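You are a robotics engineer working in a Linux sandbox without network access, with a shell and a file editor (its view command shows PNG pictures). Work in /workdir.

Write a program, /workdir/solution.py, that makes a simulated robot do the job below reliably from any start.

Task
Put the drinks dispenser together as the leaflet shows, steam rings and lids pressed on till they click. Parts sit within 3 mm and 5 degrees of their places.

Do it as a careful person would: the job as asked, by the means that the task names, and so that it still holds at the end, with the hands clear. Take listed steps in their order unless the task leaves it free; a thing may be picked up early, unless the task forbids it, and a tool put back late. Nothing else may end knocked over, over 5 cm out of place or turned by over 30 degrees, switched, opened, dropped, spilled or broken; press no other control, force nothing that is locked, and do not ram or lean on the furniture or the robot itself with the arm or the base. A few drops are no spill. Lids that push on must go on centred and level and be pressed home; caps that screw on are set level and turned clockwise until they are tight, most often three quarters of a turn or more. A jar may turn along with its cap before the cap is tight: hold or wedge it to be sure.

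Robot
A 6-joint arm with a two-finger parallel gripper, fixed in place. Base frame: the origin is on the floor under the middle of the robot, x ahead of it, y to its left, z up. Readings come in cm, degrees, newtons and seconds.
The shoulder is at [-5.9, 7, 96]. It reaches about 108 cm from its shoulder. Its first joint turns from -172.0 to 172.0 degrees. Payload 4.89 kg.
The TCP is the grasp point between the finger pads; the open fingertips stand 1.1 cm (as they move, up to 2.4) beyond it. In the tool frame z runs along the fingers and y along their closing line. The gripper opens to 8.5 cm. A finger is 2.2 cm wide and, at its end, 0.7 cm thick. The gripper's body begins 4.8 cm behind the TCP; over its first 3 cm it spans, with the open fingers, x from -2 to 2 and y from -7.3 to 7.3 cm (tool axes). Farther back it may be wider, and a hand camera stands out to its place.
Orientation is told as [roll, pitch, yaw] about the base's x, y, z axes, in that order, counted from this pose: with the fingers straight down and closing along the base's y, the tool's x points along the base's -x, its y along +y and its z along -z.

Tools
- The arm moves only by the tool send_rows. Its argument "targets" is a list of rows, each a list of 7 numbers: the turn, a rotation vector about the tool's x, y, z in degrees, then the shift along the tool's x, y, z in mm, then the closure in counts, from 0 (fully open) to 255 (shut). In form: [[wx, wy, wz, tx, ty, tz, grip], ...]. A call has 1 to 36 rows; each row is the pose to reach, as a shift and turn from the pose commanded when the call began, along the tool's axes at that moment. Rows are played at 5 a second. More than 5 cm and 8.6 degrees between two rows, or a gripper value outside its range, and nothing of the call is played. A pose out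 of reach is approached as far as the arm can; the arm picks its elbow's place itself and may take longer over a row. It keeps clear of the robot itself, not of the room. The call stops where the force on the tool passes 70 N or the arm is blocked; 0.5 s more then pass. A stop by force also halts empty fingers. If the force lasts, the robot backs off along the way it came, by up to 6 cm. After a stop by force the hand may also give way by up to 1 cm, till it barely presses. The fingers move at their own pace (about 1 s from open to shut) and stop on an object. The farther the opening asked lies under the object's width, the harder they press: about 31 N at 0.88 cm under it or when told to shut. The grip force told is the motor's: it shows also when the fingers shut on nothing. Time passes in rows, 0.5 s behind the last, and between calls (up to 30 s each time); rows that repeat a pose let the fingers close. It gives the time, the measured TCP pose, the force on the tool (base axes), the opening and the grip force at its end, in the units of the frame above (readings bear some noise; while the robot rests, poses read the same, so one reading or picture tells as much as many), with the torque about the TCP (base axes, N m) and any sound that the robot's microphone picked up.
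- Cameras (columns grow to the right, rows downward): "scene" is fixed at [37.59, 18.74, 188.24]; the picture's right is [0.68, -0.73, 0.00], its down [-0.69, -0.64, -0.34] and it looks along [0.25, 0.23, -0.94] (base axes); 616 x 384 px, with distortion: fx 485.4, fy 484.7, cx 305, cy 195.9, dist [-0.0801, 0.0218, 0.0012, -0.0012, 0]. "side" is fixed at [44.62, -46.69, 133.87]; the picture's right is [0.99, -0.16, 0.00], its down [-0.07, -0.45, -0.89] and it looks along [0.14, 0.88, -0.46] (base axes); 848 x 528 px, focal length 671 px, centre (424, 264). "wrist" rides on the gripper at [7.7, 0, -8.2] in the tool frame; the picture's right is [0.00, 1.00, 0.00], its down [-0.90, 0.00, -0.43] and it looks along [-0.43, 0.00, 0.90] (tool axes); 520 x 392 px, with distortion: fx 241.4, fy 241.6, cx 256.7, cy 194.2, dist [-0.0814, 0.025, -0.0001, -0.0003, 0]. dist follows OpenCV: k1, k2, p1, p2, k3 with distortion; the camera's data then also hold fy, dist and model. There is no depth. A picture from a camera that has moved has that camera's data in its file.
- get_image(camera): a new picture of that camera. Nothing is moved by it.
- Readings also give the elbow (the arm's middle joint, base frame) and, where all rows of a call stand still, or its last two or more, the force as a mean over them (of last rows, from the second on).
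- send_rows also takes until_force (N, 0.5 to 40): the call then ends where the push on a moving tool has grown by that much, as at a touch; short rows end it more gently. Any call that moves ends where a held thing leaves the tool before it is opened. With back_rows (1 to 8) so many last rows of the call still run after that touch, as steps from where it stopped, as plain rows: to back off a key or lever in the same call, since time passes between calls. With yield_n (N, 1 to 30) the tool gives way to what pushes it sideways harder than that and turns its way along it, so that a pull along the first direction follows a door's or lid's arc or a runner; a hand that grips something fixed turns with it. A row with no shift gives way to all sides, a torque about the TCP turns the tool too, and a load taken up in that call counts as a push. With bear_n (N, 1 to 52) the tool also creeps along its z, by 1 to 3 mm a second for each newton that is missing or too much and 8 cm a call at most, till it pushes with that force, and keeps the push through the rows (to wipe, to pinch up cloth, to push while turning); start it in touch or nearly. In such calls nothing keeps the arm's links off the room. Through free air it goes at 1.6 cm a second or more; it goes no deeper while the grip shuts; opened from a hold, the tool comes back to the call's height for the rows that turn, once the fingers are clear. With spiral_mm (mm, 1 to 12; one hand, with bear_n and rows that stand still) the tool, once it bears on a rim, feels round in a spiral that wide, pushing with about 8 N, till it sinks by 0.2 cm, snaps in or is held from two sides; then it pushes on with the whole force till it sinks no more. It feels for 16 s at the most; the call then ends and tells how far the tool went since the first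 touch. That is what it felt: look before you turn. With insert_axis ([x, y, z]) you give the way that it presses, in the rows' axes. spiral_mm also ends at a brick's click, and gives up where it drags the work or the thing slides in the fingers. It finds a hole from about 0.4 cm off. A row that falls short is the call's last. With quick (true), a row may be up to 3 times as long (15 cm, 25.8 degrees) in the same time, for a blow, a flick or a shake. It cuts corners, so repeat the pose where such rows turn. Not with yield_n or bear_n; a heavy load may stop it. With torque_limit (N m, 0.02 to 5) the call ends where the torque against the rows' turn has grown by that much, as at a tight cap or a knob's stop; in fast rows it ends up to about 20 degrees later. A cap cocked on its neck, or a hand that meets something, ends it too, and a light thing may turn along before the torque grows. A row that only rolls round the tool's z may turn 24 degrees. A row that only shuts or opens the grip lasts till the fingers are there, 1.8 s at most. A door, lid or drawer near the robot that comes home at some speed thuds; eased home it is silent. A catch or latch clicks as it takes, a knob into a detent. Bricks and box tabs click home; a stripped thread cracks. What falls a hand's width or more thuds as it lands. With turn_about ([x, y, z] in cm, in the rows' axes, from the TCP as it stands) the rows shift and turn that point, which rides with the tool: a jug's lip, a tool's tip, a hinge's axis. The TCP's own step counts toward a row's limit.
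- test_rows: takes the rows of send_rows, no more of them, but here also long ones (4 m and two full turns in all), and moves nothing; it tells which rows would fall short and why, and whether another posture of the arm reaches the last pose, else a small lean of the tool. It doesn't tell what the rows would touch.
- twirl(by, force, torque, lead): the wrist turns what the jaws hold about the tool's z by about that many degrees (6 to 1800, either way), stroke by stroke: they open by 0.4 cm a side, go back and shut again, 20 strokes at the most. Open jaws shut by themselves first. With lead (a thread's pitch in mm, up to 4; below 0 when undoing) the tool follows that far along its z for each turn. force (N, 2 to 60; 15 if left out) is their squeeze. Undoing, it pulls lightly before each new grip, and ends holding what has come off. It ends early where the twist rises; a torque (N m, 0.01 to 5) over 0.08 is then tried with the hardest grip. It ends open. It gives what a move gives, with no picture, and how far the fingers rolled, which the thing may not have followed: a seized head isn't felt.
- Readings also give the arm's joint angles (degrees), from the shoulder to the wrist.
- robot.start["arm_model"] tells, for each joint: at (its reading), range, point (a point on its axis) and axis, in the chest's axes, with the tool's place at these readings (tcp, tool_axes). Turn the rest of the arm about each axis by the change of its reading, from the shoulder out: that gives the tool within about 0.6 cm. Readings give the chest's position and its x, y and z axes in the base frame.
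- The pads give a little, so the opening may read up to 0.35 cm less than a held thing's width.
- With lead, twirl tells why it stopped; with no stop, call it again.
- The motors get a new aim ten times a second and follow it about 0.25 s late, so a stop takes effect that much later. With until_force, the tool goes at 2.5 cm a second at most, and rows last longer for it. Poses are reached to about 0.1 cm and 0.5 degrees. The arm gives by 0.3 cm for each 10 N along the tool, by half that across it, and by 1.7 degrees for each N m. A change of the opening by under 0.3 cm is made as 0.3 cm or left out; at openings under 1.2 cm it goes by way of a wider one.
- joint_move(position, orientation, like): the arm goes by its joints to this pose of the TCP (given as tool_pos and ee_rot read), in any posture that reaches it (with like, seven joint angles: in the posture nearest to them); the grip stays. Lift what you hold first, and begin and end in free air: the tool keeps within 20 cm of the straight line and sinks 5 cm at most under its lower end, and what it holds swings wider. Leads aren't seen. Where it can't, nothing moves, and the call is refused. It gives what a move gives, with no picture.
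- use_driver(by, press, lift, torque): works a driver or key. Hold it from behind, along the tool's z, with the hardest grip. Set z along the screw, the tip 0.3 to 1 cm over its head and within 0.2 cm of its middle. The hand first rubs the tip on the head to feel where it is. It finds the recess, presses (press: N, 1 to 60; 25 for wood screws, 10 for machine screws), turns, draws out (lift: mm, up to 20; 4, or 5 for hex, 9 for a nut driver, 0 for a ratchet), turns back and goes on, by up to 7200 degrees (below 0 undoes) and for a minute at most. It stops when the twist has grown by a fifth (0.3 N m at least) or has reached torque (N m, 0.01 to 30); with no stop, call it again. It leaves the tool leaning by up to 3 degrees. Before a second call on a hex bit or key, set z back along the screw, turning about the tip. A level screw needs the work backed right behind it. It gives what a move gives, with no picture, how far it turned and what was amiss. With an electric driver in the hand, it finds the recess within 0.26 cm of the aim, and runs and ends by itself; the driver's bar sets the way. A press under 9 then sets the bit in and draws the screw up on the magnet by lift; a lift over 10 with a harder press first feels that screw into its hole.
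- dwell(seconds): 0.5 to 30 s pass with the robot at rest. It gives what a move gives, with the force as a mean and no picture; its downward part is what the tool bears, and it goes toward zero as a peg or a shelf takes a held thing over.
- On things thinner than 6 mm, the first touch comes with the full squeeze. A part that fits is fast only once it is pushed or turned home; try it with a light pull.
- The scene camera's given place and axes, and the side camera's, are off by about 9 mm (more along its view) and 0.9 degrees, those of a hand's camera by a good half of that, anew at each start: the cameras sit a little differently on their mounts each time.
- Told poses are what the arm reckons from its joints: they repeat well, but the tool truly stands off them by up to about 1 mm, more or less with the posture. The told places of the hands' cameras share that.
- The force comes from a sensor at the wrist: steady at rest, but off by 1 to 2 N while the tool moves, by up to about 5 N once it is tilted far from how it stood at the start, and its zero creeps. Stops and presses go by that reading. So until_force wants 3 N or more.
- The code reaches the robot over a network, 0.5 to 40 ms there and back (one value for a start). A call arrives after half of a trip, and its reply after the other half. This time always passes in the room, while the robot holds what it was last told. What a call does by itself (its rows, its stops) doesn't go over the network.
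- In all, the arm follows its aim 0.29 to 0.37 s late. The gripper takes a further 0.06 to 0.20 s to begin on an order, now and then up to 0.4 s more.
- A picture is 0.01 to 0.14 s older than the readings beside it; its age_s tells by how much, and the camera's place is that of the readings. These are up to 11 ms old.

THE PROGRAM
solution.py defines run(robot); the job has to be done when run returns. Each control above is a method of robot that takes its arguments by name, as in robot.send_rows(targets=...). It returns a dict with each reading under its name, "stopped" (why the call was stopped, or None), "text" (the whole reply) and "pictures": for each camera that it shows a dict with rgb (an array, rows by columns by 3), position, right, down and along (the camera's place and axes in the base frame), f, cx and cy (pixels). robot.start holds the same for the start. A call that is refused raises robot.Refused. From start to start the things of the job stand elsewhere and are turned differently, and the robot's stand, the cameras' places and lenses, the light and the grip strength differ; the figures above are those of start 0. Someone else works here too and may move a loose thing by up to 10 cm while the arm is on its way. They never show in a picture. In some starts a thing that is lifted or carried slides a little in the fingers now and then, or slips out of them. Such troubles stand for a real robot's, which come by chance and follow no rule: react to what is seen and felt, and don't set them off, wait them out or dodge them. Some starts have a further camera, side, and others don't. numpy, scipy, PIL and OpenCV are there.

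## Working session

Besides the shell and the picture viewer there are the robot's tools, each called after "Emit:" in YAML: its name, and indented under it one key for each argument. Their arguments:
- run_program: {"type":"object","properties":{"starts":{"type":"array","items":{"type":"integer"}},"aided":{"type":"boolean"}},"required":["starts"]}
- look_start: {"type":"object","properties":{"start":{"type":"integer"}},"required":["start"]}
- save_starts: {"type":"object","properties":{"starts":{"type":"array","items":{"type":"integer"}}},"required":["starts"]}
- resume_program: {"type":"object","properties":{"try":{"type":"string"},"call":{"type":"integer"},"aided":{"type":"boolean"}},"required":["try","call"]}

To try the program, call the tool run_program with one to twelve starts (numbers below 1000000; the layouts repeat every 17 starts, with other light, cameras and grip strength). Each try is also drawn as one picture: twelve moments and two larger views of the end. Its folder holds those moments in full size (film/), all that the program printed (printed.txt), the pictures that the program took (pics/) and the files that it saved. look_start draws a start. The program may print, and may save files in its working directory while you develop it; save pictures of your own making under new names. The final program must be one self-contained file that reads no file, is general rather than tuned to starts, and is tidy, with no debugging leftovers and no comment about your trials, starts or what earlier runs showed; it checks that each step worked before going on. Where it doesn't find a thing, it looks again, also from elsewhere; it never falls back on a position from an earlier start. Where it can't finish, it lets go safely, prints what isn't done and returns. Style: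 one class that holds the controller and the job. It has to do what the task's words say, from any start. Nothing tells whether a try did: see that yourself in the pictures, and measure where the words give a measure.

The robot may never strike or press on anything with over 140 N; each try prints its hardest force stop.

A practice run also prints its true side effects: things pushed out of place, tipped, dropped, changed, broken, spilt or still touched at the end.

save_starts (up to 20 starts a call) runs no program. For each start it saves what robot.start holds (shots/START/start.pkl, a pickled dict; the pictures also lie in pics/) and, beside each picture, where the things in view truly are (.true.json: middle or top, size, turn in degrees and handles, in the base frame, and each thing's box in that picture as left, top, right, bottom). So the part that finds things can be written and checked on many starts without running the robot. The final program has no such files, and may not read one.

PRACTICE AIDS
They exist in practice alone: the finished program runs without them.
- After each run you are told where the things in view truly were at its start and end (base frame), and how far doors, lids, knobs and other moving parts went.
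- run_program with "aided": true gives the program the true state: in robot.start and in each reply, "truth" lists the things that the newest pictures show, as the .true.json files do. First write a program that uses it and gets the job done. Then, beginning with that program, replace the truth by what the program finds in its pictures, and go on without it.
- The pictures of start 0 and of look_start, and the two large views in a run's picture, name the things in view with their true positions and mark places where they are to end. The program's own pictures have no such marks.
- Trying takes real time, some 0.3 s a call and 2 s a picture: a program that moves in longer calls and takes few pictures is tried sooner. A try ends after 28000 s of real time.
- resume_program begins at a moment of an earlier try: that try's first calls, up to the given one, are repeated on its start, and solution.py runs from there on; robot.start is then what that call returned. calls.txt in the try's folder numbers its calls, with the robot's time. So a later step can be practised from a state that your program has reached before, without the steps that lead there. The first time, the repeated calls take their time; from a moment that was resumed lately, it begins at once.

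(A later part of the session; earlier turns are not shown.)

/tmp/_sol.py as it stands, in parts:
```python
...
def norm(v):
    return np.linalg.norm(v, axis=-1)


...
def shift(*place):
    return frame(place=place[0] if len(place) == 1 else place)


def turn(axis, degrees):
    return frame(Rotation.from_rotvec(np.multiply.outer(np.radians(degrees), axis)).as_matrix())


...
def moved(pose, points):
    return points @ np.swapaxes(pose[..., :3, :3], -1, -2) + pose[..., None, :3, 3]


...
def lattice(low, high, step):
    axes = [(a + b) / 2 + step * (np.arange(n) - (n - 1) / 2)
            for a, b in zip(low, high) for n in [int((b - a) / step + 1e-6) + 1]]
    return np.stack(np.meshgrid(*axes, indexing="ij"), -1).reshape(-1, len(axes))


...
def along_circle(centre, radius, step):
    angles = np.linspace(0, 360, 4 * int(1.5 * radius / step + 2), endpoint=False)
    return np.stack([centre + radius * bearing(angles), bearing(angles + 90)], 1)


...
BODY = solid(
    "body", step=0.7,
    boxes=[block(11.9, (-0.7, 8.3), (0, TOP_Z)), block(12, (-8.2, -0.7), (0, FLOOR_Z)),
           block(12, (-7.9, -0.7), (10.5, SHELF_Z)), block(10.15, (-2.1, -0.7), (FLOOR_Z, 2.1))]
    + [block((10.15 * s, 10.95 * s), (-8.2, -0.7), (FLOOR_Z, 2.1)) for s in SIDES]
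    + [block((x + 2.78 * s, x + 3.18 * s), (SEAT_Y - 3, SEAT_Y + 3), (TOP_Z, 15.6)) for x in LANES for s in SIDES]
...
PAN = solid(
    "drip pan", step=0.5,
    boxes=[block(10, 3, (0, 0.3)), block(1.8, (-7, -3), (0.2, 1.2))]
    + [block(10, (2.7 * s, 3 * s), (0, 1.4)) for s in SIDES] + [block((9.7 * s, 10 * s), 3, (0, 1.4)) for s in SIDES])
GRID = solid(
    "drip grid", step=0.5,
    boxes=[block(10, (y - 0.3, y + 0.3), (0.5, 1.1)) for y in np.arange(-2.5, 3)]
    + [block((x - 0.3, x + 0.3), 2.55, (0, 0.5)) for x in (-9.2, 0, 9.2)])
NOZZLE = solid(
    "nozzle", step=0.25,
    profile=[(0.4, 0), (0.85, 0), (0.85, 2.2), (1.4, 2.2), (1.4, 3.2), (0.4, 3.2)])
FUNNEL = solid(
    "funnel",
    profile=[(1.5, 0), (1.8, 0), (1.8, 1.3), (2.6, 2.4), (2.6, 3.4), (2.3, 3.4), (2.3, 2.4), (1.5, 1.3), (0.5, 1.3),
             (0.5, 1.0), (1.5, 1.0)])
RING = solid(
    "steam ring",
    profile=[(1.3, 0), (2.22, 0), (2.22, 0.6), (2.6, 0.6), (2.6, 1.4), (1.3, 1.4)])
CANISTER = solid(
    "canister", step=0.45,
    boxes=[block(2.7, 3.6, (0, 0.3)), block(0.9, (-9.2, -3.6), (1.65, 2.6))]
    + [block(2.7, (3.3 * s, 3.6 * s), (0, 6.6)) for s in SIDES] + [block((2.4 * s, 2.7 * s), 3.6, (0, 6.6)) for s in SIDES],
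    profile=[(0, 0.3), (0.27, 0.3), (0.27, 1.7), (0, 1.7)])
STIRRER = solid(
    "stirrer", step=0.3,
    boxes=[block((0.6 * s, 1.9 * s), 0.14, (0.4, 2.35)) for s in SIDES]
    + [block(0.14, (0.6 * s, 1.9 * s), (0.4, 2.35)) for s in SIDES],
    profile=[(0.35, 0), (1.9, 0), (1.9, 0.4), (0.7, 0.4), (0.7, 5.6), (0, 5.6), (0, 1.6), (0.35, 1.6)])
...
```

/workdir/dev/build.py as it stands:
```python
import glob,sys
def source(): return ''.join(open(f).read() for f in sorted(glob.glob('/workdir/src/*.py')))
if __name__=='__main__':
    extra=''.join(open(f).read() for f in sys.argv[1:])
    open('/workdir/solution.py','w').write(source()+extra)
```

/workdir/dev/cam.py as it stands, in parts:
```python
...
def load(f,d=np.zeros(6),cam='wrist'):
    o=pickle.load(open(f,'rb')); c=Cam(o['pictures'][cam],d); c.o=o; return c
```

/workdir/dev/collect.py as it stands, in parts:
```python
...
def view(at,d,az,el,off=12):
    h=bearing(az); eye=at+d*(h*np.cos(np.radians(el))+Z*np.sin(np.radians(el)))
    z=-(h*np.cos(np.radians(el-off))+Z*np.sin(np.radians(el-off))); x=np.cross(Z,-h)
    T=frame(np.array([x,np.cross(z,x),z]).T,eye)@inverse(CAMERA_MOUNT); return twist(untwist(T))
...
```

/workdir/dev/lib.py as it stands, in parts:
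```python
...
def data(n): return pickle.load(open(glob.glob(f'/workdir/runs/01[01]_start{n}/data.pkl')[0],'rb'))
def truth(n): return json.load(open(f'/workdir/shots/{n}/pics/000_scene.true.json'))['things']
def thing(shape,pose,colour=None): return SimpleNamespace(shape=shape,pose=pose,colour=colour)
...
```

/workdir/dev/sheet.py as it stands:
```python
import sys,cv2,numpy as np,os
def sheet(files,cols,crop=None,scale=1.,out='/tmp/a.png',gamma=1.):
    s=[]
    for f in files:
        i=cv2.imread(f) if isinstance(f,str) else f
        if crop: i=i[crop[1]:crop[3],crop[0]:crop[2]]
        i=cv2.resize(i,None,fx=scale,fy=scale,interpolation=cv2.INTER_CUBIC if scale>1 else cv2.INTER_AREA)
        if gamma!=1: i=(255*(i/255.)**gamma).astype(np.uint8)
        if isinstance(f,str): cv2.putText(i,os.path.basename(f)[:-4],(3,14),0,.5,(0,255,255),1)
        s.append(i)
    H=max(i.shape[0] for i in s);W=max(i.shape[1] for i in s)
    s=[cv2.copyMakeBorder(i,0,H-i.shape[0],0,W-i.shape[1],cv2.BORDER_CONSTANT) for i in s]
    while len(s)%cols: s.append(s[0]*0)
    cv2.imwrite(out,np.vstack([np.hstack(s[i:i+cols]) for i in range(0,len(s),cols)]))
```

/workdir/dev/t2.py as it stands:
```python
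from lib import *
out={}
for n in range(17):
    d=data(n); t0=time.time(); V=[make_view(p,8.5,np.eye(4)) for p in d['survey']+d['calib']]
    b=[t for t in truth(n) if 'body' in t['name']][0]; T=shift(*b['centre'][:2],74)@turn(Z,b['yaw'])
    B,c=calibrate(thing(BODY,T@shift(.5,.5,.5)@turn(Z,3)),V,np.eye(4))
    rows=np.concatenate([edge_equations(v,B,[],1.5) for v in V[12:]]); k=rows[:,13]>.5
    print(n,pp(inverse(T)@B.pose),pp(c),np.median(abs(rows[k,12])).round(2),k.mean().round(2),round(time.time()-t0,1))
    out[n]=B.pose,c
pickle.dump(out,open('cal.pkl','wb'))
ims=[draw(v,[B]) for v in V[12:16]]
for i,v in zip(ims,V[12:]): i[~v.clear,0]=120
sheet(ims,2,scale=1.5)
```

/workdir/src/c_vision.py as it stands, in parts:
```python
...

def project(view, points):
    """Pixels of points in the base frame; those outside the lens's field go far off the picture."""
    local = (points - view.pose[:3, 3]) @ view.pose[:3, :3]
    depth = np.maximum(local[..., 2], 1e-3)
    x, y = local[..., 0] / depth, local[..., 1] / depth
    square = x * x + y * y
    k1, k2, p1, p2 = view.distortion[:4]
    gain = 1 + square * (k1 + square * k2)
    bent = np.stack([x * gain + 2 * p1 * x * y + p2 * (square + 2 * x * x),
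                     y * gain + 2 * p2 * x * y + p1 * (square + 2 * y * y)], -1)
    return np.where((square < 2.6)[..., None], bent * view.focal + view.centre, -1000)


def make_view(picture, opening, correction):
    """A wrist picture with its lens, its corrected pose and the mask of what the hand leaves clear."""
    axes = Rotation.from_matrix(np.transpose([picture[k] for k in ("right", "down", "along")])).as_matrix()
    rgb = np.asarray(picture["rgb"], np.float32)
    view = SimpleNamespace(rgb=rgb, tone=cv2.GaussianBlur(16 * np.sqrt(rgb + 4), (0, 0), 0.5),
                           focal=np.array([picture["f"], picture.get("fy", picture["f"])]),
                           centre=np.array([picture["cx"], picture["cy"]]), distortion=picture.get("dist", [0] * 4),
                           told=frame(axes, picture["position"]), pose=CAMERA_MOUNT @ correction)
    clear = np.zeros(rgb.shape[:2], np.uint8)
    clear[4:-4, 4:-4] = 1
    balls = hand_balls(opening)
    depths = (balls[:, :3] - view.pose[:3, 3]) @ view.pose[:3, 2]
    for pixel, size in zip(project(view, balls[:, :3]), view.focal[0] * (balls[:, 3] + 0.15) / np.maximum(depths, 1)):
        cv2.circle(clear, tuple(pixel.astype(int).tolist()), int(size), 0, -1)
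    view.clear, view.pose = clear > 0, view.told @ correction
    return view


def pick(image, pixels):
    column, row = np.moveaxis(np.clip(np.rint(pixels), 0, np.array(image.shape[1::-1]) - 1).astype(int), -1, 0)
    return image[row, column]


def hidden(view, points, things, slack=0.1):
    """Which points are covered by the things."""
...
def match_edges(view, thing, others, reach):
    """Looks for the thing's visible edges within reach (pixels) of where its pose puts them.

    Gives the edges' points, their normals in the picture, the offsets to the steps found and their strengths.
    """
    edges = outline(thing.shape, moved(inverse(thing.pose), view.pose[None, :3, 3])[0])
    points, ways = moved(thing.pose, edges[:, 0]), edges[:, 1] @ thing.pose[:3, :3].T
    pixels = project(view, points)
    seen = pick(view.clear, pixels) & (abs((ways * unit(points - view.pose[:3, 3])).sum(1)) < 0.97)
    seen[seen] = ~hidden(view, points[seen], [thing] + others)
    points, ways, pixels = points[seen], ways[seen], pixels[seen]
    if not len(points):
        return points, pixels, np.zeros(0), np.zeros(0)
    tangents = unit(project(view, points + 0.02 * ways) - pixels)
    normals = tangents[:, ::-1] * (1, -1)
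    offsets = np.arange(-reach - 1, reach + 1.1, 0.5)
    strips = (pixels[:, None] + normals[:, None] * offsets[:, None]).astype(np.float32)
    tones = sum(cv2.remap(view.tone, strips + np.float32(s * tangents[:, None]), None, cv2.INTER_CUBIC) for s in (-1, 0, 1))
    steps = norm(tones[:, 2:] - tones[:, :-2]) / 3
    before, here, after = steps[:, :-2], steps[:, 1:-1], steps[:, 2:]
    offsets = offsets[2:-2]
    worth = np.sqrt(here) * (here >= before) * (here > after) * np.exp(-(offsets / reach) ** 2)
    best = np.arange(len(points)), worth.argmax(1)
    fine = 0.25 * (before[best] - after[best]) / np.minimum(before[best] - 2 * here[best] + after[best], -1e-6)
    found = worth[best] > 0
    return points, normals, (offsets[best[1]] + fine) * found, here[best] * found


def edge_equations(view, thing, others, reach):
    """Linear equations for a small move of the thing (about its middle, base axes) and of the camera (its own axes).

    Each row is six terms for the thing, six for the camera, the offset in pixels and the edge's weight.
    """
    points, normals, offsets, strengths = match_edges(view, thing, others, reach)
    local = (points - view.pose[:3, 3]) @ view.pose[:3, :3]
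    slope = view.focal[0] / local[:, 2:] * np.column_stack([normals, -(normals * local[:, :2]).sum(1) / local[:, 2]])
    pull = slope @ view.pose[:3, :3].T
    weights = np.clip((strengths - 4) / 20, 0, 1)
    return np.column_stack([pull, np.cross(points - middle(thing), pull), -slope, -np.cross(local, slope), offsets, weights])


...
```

```bash
cd /workdir; python - <<'E'
s=open('src/c_vision.py').read()
s=s.replace("tone=cv2.GaussianBlur(16 * np.sqrt(rgb + 4), (0, 0), 0.5),","light=cv2.GaussianBlur((rgb / 255) ** 2.2, (0, 0), 0.5),")
a=s.index("    tones = sum(cv2.remap"); b=s.index("def edge_equations")
s=s[:a]+'''    light = sum(cv2.remap(view.light, strips + np.float32(s * tangents[:, None]), None, cv2.INTER_CUBIC)
                for s in (-1, 0, 1)) / 3
    steps = norm(light[:, 2:] - light[:, :-2])
    before, here, after = steps[:, :-2], steps[:, 1:-1], steps[:, 2:]
    contrast = here / (norm(light[:, 2:-2]) + 0.01) ** 0.7 * (here >= before) * (here > after)
    offsets = offsets[2:-2]
    best = np.arange(len(points)), (np.sqrt(contrast) * np.exp(-(offsets / reach) ** 2)).argmax(1)
    fine = 0.25 * (before[best] - after[best]) / np.minimum(before[best] - 2 * here[best] + after[best], -1e-9)
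    return points, normals, (offsets[best[1]] + fine) * (contrast[best] > 0), np.clip(contrast[best] / 0.12 - 0.2, 0, 1)


'''+s[b:]
s=s.replace("points, normals, offsets, strengths = match_edges","points, normals, offsets, weights = match_edges").replace("    weights = np.clip((strengths - 4) / 20, 0, 1)\n","")
open('src/c_vision.py','w').write(s)
E
cd dev; python t2.py; cat > t5.py <<'E'
from lib import *
cal=pickle.load(open('cal.pkl','rb'))
def views(n):
    d=data(n); return [make_view(p,8.5,cal[n][1]) for p in d['survey']+d['calib']]
def ortho(n,z,step=.2,V=None):
    V=V or views(n); B=thing(BODY,cal[n][0]); g=[t for t in truth(n) if 'grid' in t['name']][0]
    F=shift(*g['centre'][:2],0)@turn(Z,g['yaw'])
    P=lattice((-95,-25,z),(25,45,z),step); W=moved(F,P); nx=int(120/step+1e-6)+1; S=[]
    for v in V:
        u=project(v,W); ok=pick(v.clear,u); ok[ok]=~hidden(v,W[ok],[B]); c=cv2.remap(v.rgb,u.astype(np.float32).reshape(nx,-1,2),None,cv2.INTER_LINEAR).reshape(-1,3); c[~ok]=np.nan; S.append(c)
    im=np.nan_to_num(np.nanmedian(S,0)).reshape(nx,-1,3).transpose(1,0,2)[::-1,:,::-1]; return np.ascontiguousarray(im).astype(np.uint8)
if __name__=='__main__':
    import warnings; warnings.simplefilter('ignore')
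    sheet([ortho(n,75) for n in (0,2,4,5,6,8,10,11,12,13,15,16)],3)
E
python t5.py
```

```text
0 [-0.07  0.01 -0.04 -0.03  0.    0.01] [-0.28  0.49 -1.02 -0.26 -0.42 -0.25] 0.18 0.89 1.3
1 [-0.07 -0.04  0.05 -0.03 -0.01  0.02] [-0.11  0.36  0.46 -0.31 -0.36  0.02] 0.25 0.79 1.3
2 [ 0.01 -0.01 -0.02 -0.04  0.01  0.21] [ 0.1   0.79 -0.13  0.21  0.13  0.47] 0.18 0.86 1.1
3 [ 0.03  0.03 -0.04 -0.03 -0.   -0.06] [-0.3  -0.32  0.98 -0.1  -0.46 -0.03] 0.21 0.78 1.0
4 [-0.08  0.04  0.05 -0.04  0.03  0.07] [-0.25 -0.14 -0.25  0.02  1.01 -0.3 ] 0.21 0.87 1.1
5 [ 0.02  0.05 -0.03 -0.02  0.    0.34] [ 0.21 -0.15 -0.5  -0.29  0.03 -0.42] 0.26 0.71 1.0
6 [-0.02 -0.02 -0.04 -0.04  0.03  0.28] [ 0.21 -0.33 -0.58 -0.58  0.43 -0.36] 0.3 0.71 1.0
7 [ 0.02  0.08 -0.05 -0.02 -0.02 -0.02] [-0.45 -0.36  0.56  0.06 -0.01  0.35] 0.22 0.87 1.1
8 [-0.   -0.02 -0.04 -0.03 -0.   -0.01] [ 0.18  0.07 -0.25  0.76  0.04  0.01] 0.24 0.75 1.1
9 [ 0.01  0.03 -0.06 -0.04  0.   -0.04] [ 0.39 -0.26  0.67 -0.13  0.47  0.21] 0.23 0.65 1.1
10 [ 0.08 -0.   -0.04 -0.03 -0.01 -0.03] [-0.13  0.4   0.17 -0.42  0.4  -0.25] 0.24 0.91 1.1
11 [-0.07  0.03  0.01 -0.04  0.   -0.37] [-0.07  0.18  0.58  0.   -0.21  0.34] 0.21 0.79 1.1
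12 [-0.01 -0.11 -0.07 -0.05 -0.01 -0.24] [ 0.19  0.05  0.86 -0.12  0.16  0.43] 0.28 0.72 1.0
13 [-0.03 -0.03 -0.04 -0.01 -0.01  0.07] [-0.05 -0.13 -0.13  0.21  0.15 -0.21] 0.19 0.85 1.1
14 [-0.06  0.01 -0.11 -0.03 -0.03  0.1 ] [-0.12  0.57 -0.05 -0.23  0.1   0.19] 0.21 0.72 1.1
15 [-0.01  0.03  0.02 -0.04  0.   -0.09] [ 0.1  -0.18 -1.34  0.22 -0.15 -0.44] 0.18 0.82 0.7
16 [ 0.09  0.08 -0.   -0.01 -0.01 -0.07] [ 0.37  0.38  0.66  0.21 -0.07  0.18] 0.24 0.91 1.0
```

View /tmp/a.png

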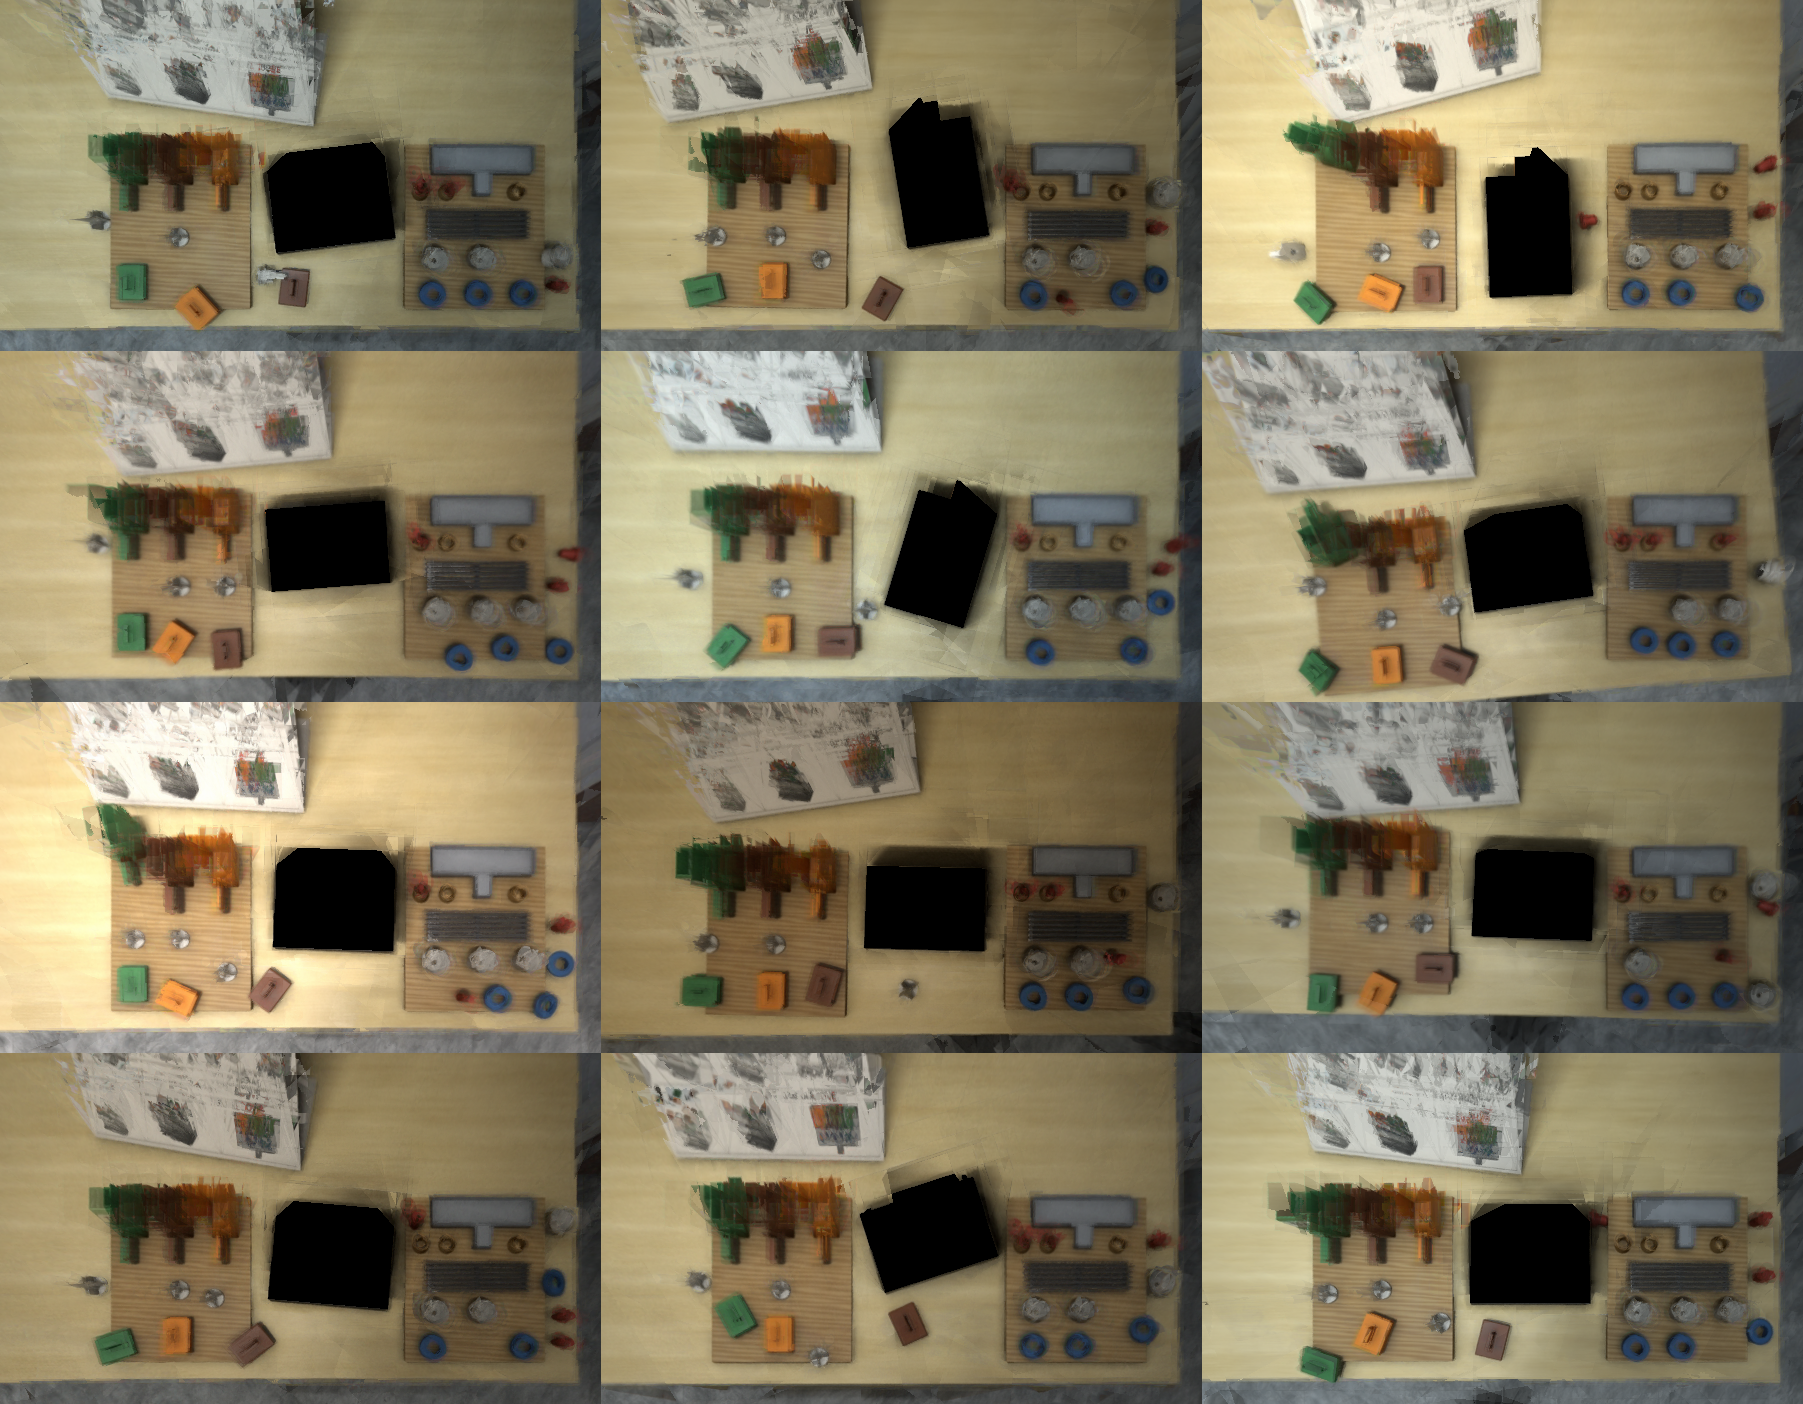

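```bash
cd /workdir/dev; cat > t6.py <<'E'
from t5 import *
from collections import defaultdict
S=defaultdict(list)
KIND={'pan':PAN,'grid':GRID,'nozzle':NOZZLE,'funnel':FUNNEL,'canister':CANISTER,'stirrer':STIRRER,'ring':RING}
def true_things(n):
    out=[]
    for t in truth(n):
        for k,s in KIND.items():
            if k in t['name']:
                T=shift(*t['centre'])@turn(Z,t['yaw'])@shift(-s.middle); x=thing(s,T); x.name=t['name']; x.tilt=t['tilt']; out.append(x)
    return out
if __name__=='__main__':
  for n in range(17):
    V=views(n); B=thing(BODY,cal[n][0]); TT=true_things(n); g=[t for t in TT if t.shape is GRID][0].pose
    px=np.concatenate([v.rgb[::4,::4][v.clear[::4,::4]] for v in V[:12]]); hsv=cv2.cvtColor(px[None]/255,cv2.COLOR_RGB2HSV)[0]
    m=np.median(px[(hsv[:,0]>38)&(hsv[:,0]<75)&(hsv[:,1]>.18)&(hsv[:,2]>.35)],0); gain=np.array([1,.925,.71])/m
    sets=[(t.name,moved(t.pose,t.shape.skin),t) for t in TT if t.tilt<3]+[('body',moved(B.pose,BODY.skin[(BODY.skin[:,2]>12)|(BODY.skin[:,1]>0)]),B)]
    sets+=[('table',moved(g,lattice((-20,22,-1),(15,32,-1),1.5)),None),('table',moved(g,lattice((-92,-16,-1),(-82,10,-1),1.5)),None),('board',moved(g,lattice((-13,-11,0),(12,-9.5,0),.7)),None),('board',moved(g,lattice((-70,-7,0),(-48,0,0),1)),None)]
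    sets+=[('holder',moved(g,along_circle(np.array([7.9,6.6,1.15]),1.3,.3)[:,0]),None)]
    for name,P,t in sets:
        for v in V:
            u=project(v,P); k=pick(v.clear,u); k[k]=~hidden(v,P[k],TT+[B]); S[name].append(pick(v.rgb,u[k])*gain)
  for name,c in S.items():
    c=np.concatenate(c).astype(np.float32); h=cv2.cvtColor(c[None],cv2.COLOR_RGB2HSV)[0]; h[:,0]=(h[:,0]+40)%360-40; q=[10,25,50,75,90]
    print(f'{name:16}',np.percentile(h[:,0],q).round(0),np.percentile(h[:,1],q),np.percentile(h[:,2],q))
E
python t6.py
```

```text
drip pan         [ 35.  42. 210. 216. 222.] [0.05 0.09 0.12 0.14 0.35] [0.34 0.45 0.55 0.67 0.73]
drip grid        [ 17.  34.  88. 216. 242.] [0.02 0.03 0.05 0.09 0.22] [0.24 0.28 0.34 0.48 0.73]
red nozzle       [ 4.  5. 12. 21. 30.] [0.44 0.54 0.64 0.7  0.8 ] [0.24 0.34 0.47 0.59 0.7 ]
mixing funnel    [ 31.  37.  44.  73. 136.] [0.02 0.03 0.07 0.19 0.29] [0.31 0.41 0.54 0.66 0.77]
orange canister  [25. 27. 28. 29. 32.] [0.44 0.58 0.74 0.85 0.93] [0.42 0.5  0.63 0.84 1.03]
powder stirrer   [30. 34. 38. 46. 75.] [0.02 0.06 0.13 0.22 0.29] [0.52 0.63 0.78 0.95 1.1 ]
cocoa canister   [19. 21. 25. 30. 34.] [0.31 0.42 0.56 0.69 0.78] [0.21 0.27 0.37 0.56 0.73]
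tea canister     [ 48.  67. 103. 126. 133.] [0.25 0.33 0.4  0.48 0.56] [0.23 0.3  0.42 0.61 0.77]
steam ring       [ 33. 211. 216. 218. 223.] [0.07 0.16 0.36 0.55 0.6 ] [0.25 0.38 0.5  0.6  0.69]
body             [ 29.  42. 190. 222. 240.] [0.05 0.08 0.14 0.3  0.45] [0.14 0.21 0.31 0.47 0.68]
table            [43. 44. 45. 46. 48.] [0.25 0.28 0.3  0.31 0.32] [0.78 0.87 0.97 1.13 1.22]
board            [33. 34. 36. 37. 39.] [0.29 0.33 0.37 0.4  0.42] [0.52 0.62 0.82 0.95 1.02]
holder           [33. 34. 35. 36. 37.] [0.4  0.42 0.45 0.48 0.51] [0.48 0.57 0.67 0.74 0.81]
```

```bash
cd /workdir; python - <<'E'
s=open('src/c_vision.py').read()
s=s.replace('''def project(view''','''COLOURS = {"table": ((40.5, 70), (0.17, 0.6), (0.25, 9)), "board": ((31, 40.5), (0.2, 0.58), (0.25, 9)),
           "grey": ((-40, 320), (0, 0.18), (0, 9)), "white": ((-40, 320), (0, 0.18), (0.36, 9)),
           "dark": ((-40, 320), (0, 0.4), (0, 0.45)), "blue": ((195, 245), (0.25, 1), (0.1, 9)),
           "red": ((-20, 10), (0.42, 1), (0.15, 9)), "orange": ((21, 33), (0.47, 1), (0.3, 9)),
           "brown": ((0, 24), (0.14, 0.8), (0.05, 0.95)), "green": ((80, 175), (0.16, 1), (0.08, 9))}
WOOD = np.array([1, 0.925, 0.71])


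def hues(rgb):
    hue, saturation, value = cv2.split(cv2.cvtColor(rgb.astype(np.float32), cv2.COLOR_RGB2HSV))
    return (hue + 40) % 360 - 40, saturation, value


def white_balance(views):
    """Gains that bring the table's wood to a fixed colour."""
    rgb = np.concatenate([view.rgb[view.clear][::7] for view in views])[None]
    hue, saturation, value = hues(rgb)
    wood = (hue > 38) & (hue < 75) & (saturation > 0.18) & (value > 80)
    unclipped = wood & (value < 250)
    tint = np.median(rgb[unclipped] / rgb[unclipped][:, :1], 0)
    return WOOD / tint / np.median(value[wood])


def classify(view, gains):
    """Marks each pixel with one bit for each colour that it may have."""
    channels = hues(cv2.GaussianBlur(view.rgb, (0, 0), 0.7) * gains)
    view.colours = np.zeros(view.clear.shape, np.uint16)
    for bit, ranges in enumerate(COLOURS.values()):
        inside = np.all([(c >= low) & (c <= high) for c, (low, high) in zip(channels, ranges)], 0)
        view.colours |= inside.astype(np.uint16) << bit


def has_colour(view, pixels, *names):
    return pick(view.colours, pixels) & sum(1 << list(COLOURS).index(name) for name in names) > 0


def project(view''',1)
open('src/c_vision.py','w').write(s)
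E
cd dev; cat >> lib.py <<'E'
PAL=dict(table=(150,220,220),board=(60,120,150),grey=(90,90,90),dark=(30,30,30),white=(255,255,255),blue=(255,80,0),brown=(140,0,140),red=(0,0,255),orange=(0,150,255),green=(0,200,0))
def classimg(v):
    im=np.full(v.rgb.shape,(200,200,0),np.uint8)
    for k,c in PAL.items(): im[v.colours&(1<<list(COLOURS).index(k))>0]=c
    im[~v.clear]=0; return im
E
cat > t7.py <<'E'
from t5 import *
ims=[]
for n,idx in ((10,(7,9)),(11,(7,9)),(6,(7,9)),(4,(7,9))):
    V=views(n); g=white_balance(V[:12]); print(1/g)
    for i in idx: classify(V[i],g); ims+=[V[i].rgb[:260,:,::-1].astype(np.uint8),classimg(V[i])[:260]]
sheet(ims,4,scale=.92)
E
python t7.py
```

```text
[225.   214.75 204.97]
[133.   123.78 107.04]
[163.   170.59 173.32]
[200.   197.62 187.33]
```

View /tmp/a.png

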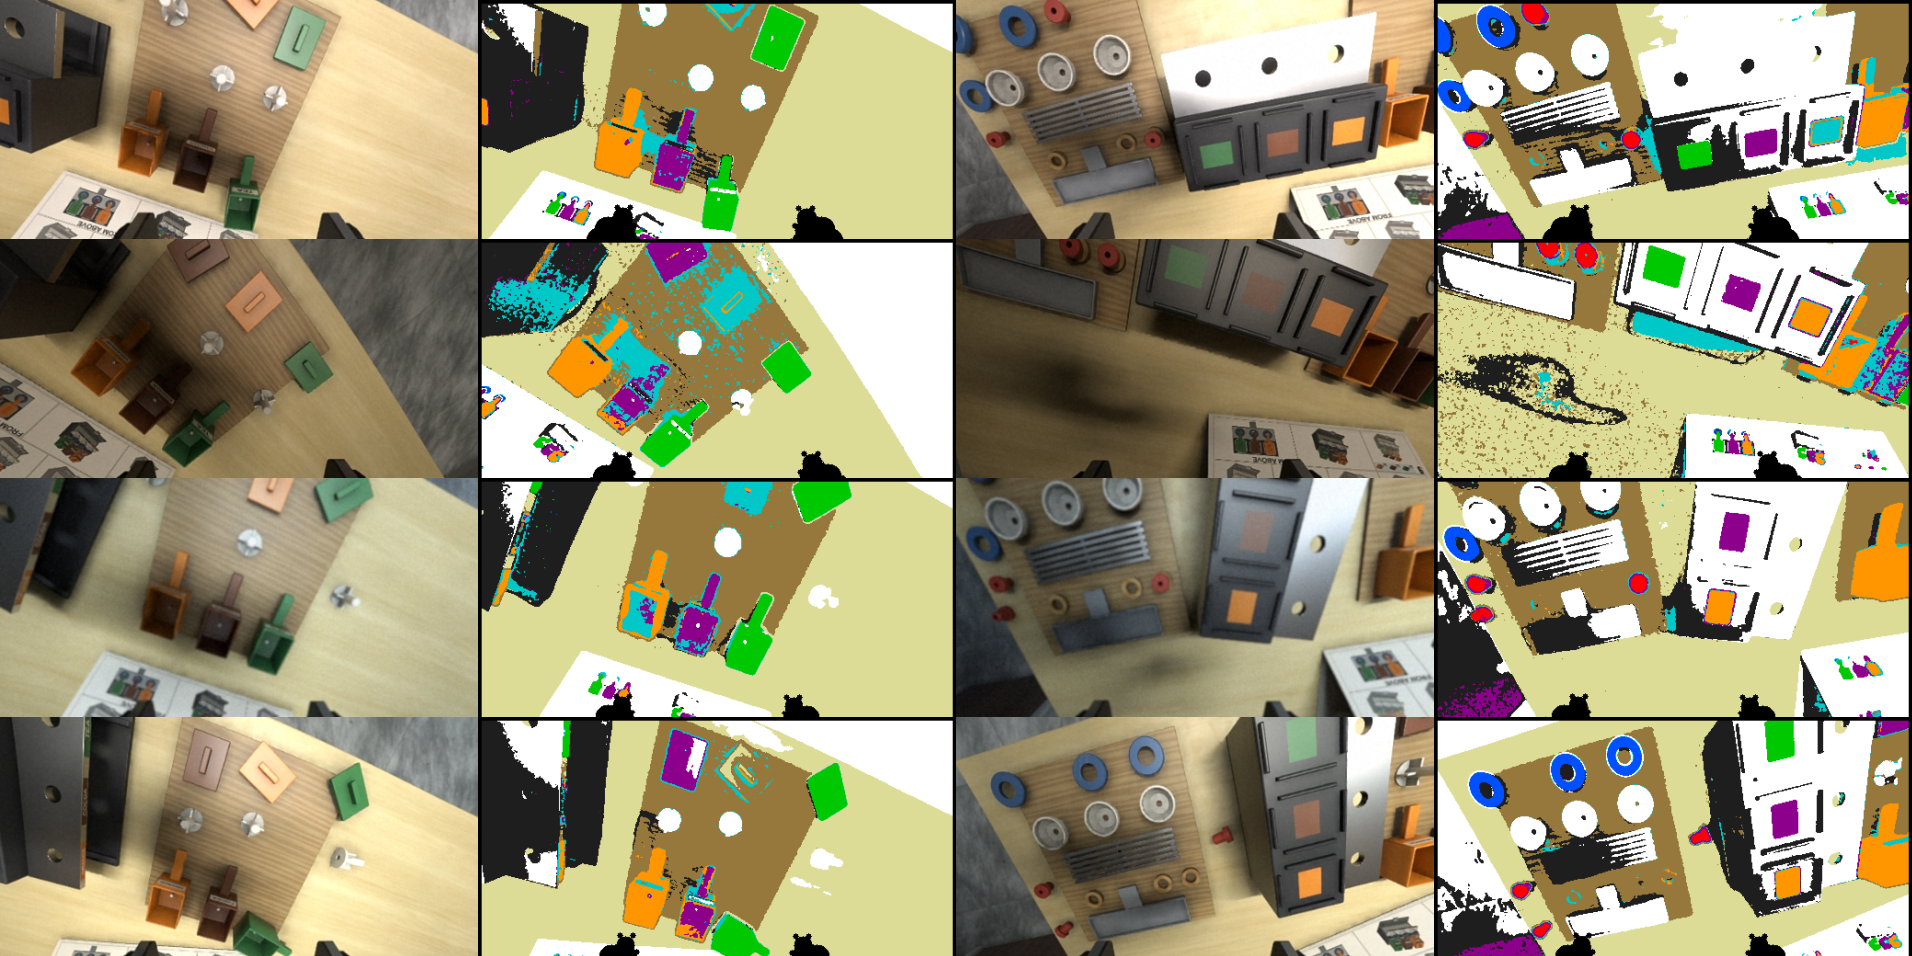

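```bash
cd /workdir; python - <<'E'
s=open('src/c_vision.py').read()
a=s.index('COLOURS = '); b=s.index('def has_colour')
s=s[:a]+'''ANY = (-np.inf, np.inf)
COLOURS = {  # ranges of hue, saturation, value and chroma, in linear light
    "table": ((37, 65), (0.3, 0.85), (0.03, 9), ANY), "board": ((25, 37), (0.3, 0.88), (0.03, 9), ANY),
    "grey": (ANY, (0, 0.36), ANY, ANY), "white": (ANY, (0, 0.36), (0.1, 9), ANY), "paper": (ANY, (0, 0.25), (0.4, 9), ANY),
    "blue": ((200, 245), (0.42, 1), (0.01, 9), ANY), "red": ((-15, 7), (0.55, 1), ANY, (0.05, 9)),
    "orange": ((8, 25), (0.4, 1), ANY, (0.1, 9)), "brown": ((-5, 19), (0.2, 0.96), ANY, (0, 0.22)),
    "green": ((85, 175), (0.25, 1), (0.005, 9), ANY)}
WOOD = np.array([1, 0.84, 0.47])


def hues(light):
    hue, saturation, value = cv2.split(cv2.cvtColor(light.astype(np.float32), cv2.COLOR_RGB2HSV))
    return (hue + 40) % 360 - 40, saturation, value, saturation * value


def white_balance(views):
    """Gains that bring the table's wood to a fixed colour."""
    light = np.concatenate([view.light[view.clear][::7] for view in views])[None]
    hue, saturation, value, _ = hues(light)
    wood = (hue > 34) & (hue < 75) & (saturation > 0.35) & (value > 0.08)
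    unclipped = light[wood & (value < 0.95)]
    return WOOD / np.median(unclipped / unclipped[:, :1], 0) / np.median(value[wood])


def classify(view, gains):
    """Marks each pixel with one bit for each colour that it may have."""
    channels = hues(cv2.GaussianBlur(view.light, (0, 0), 0.5) * gains)
    view.colours = np.zeros(view.clear.shape, np.uint16)
    for bit, ranges in enumerate(COLOURS.values()):
        inside = np.all([(c >= low) & (c <= high) for c, (low, high) in zip(channels, ranges)], 0)
        view.colours |= inside.astype(np.uint16) << bit


'''+s[b:]
s=s.replace("view = SimpleNamespace(rgb=rgb, light","view = SimpleNamespace(rgb=rgb, light")
open('src/c_vision.py','w').write(s)
E
cd dev; sed -i 's/dark=(30,30,30),//' lib.py; python t7.py
```

```text
[0.75 0.68 0.62]
[0.25 0.22 0.16]
[0.37 0.41 0.42]
[0.6  0.58 0.52]
```

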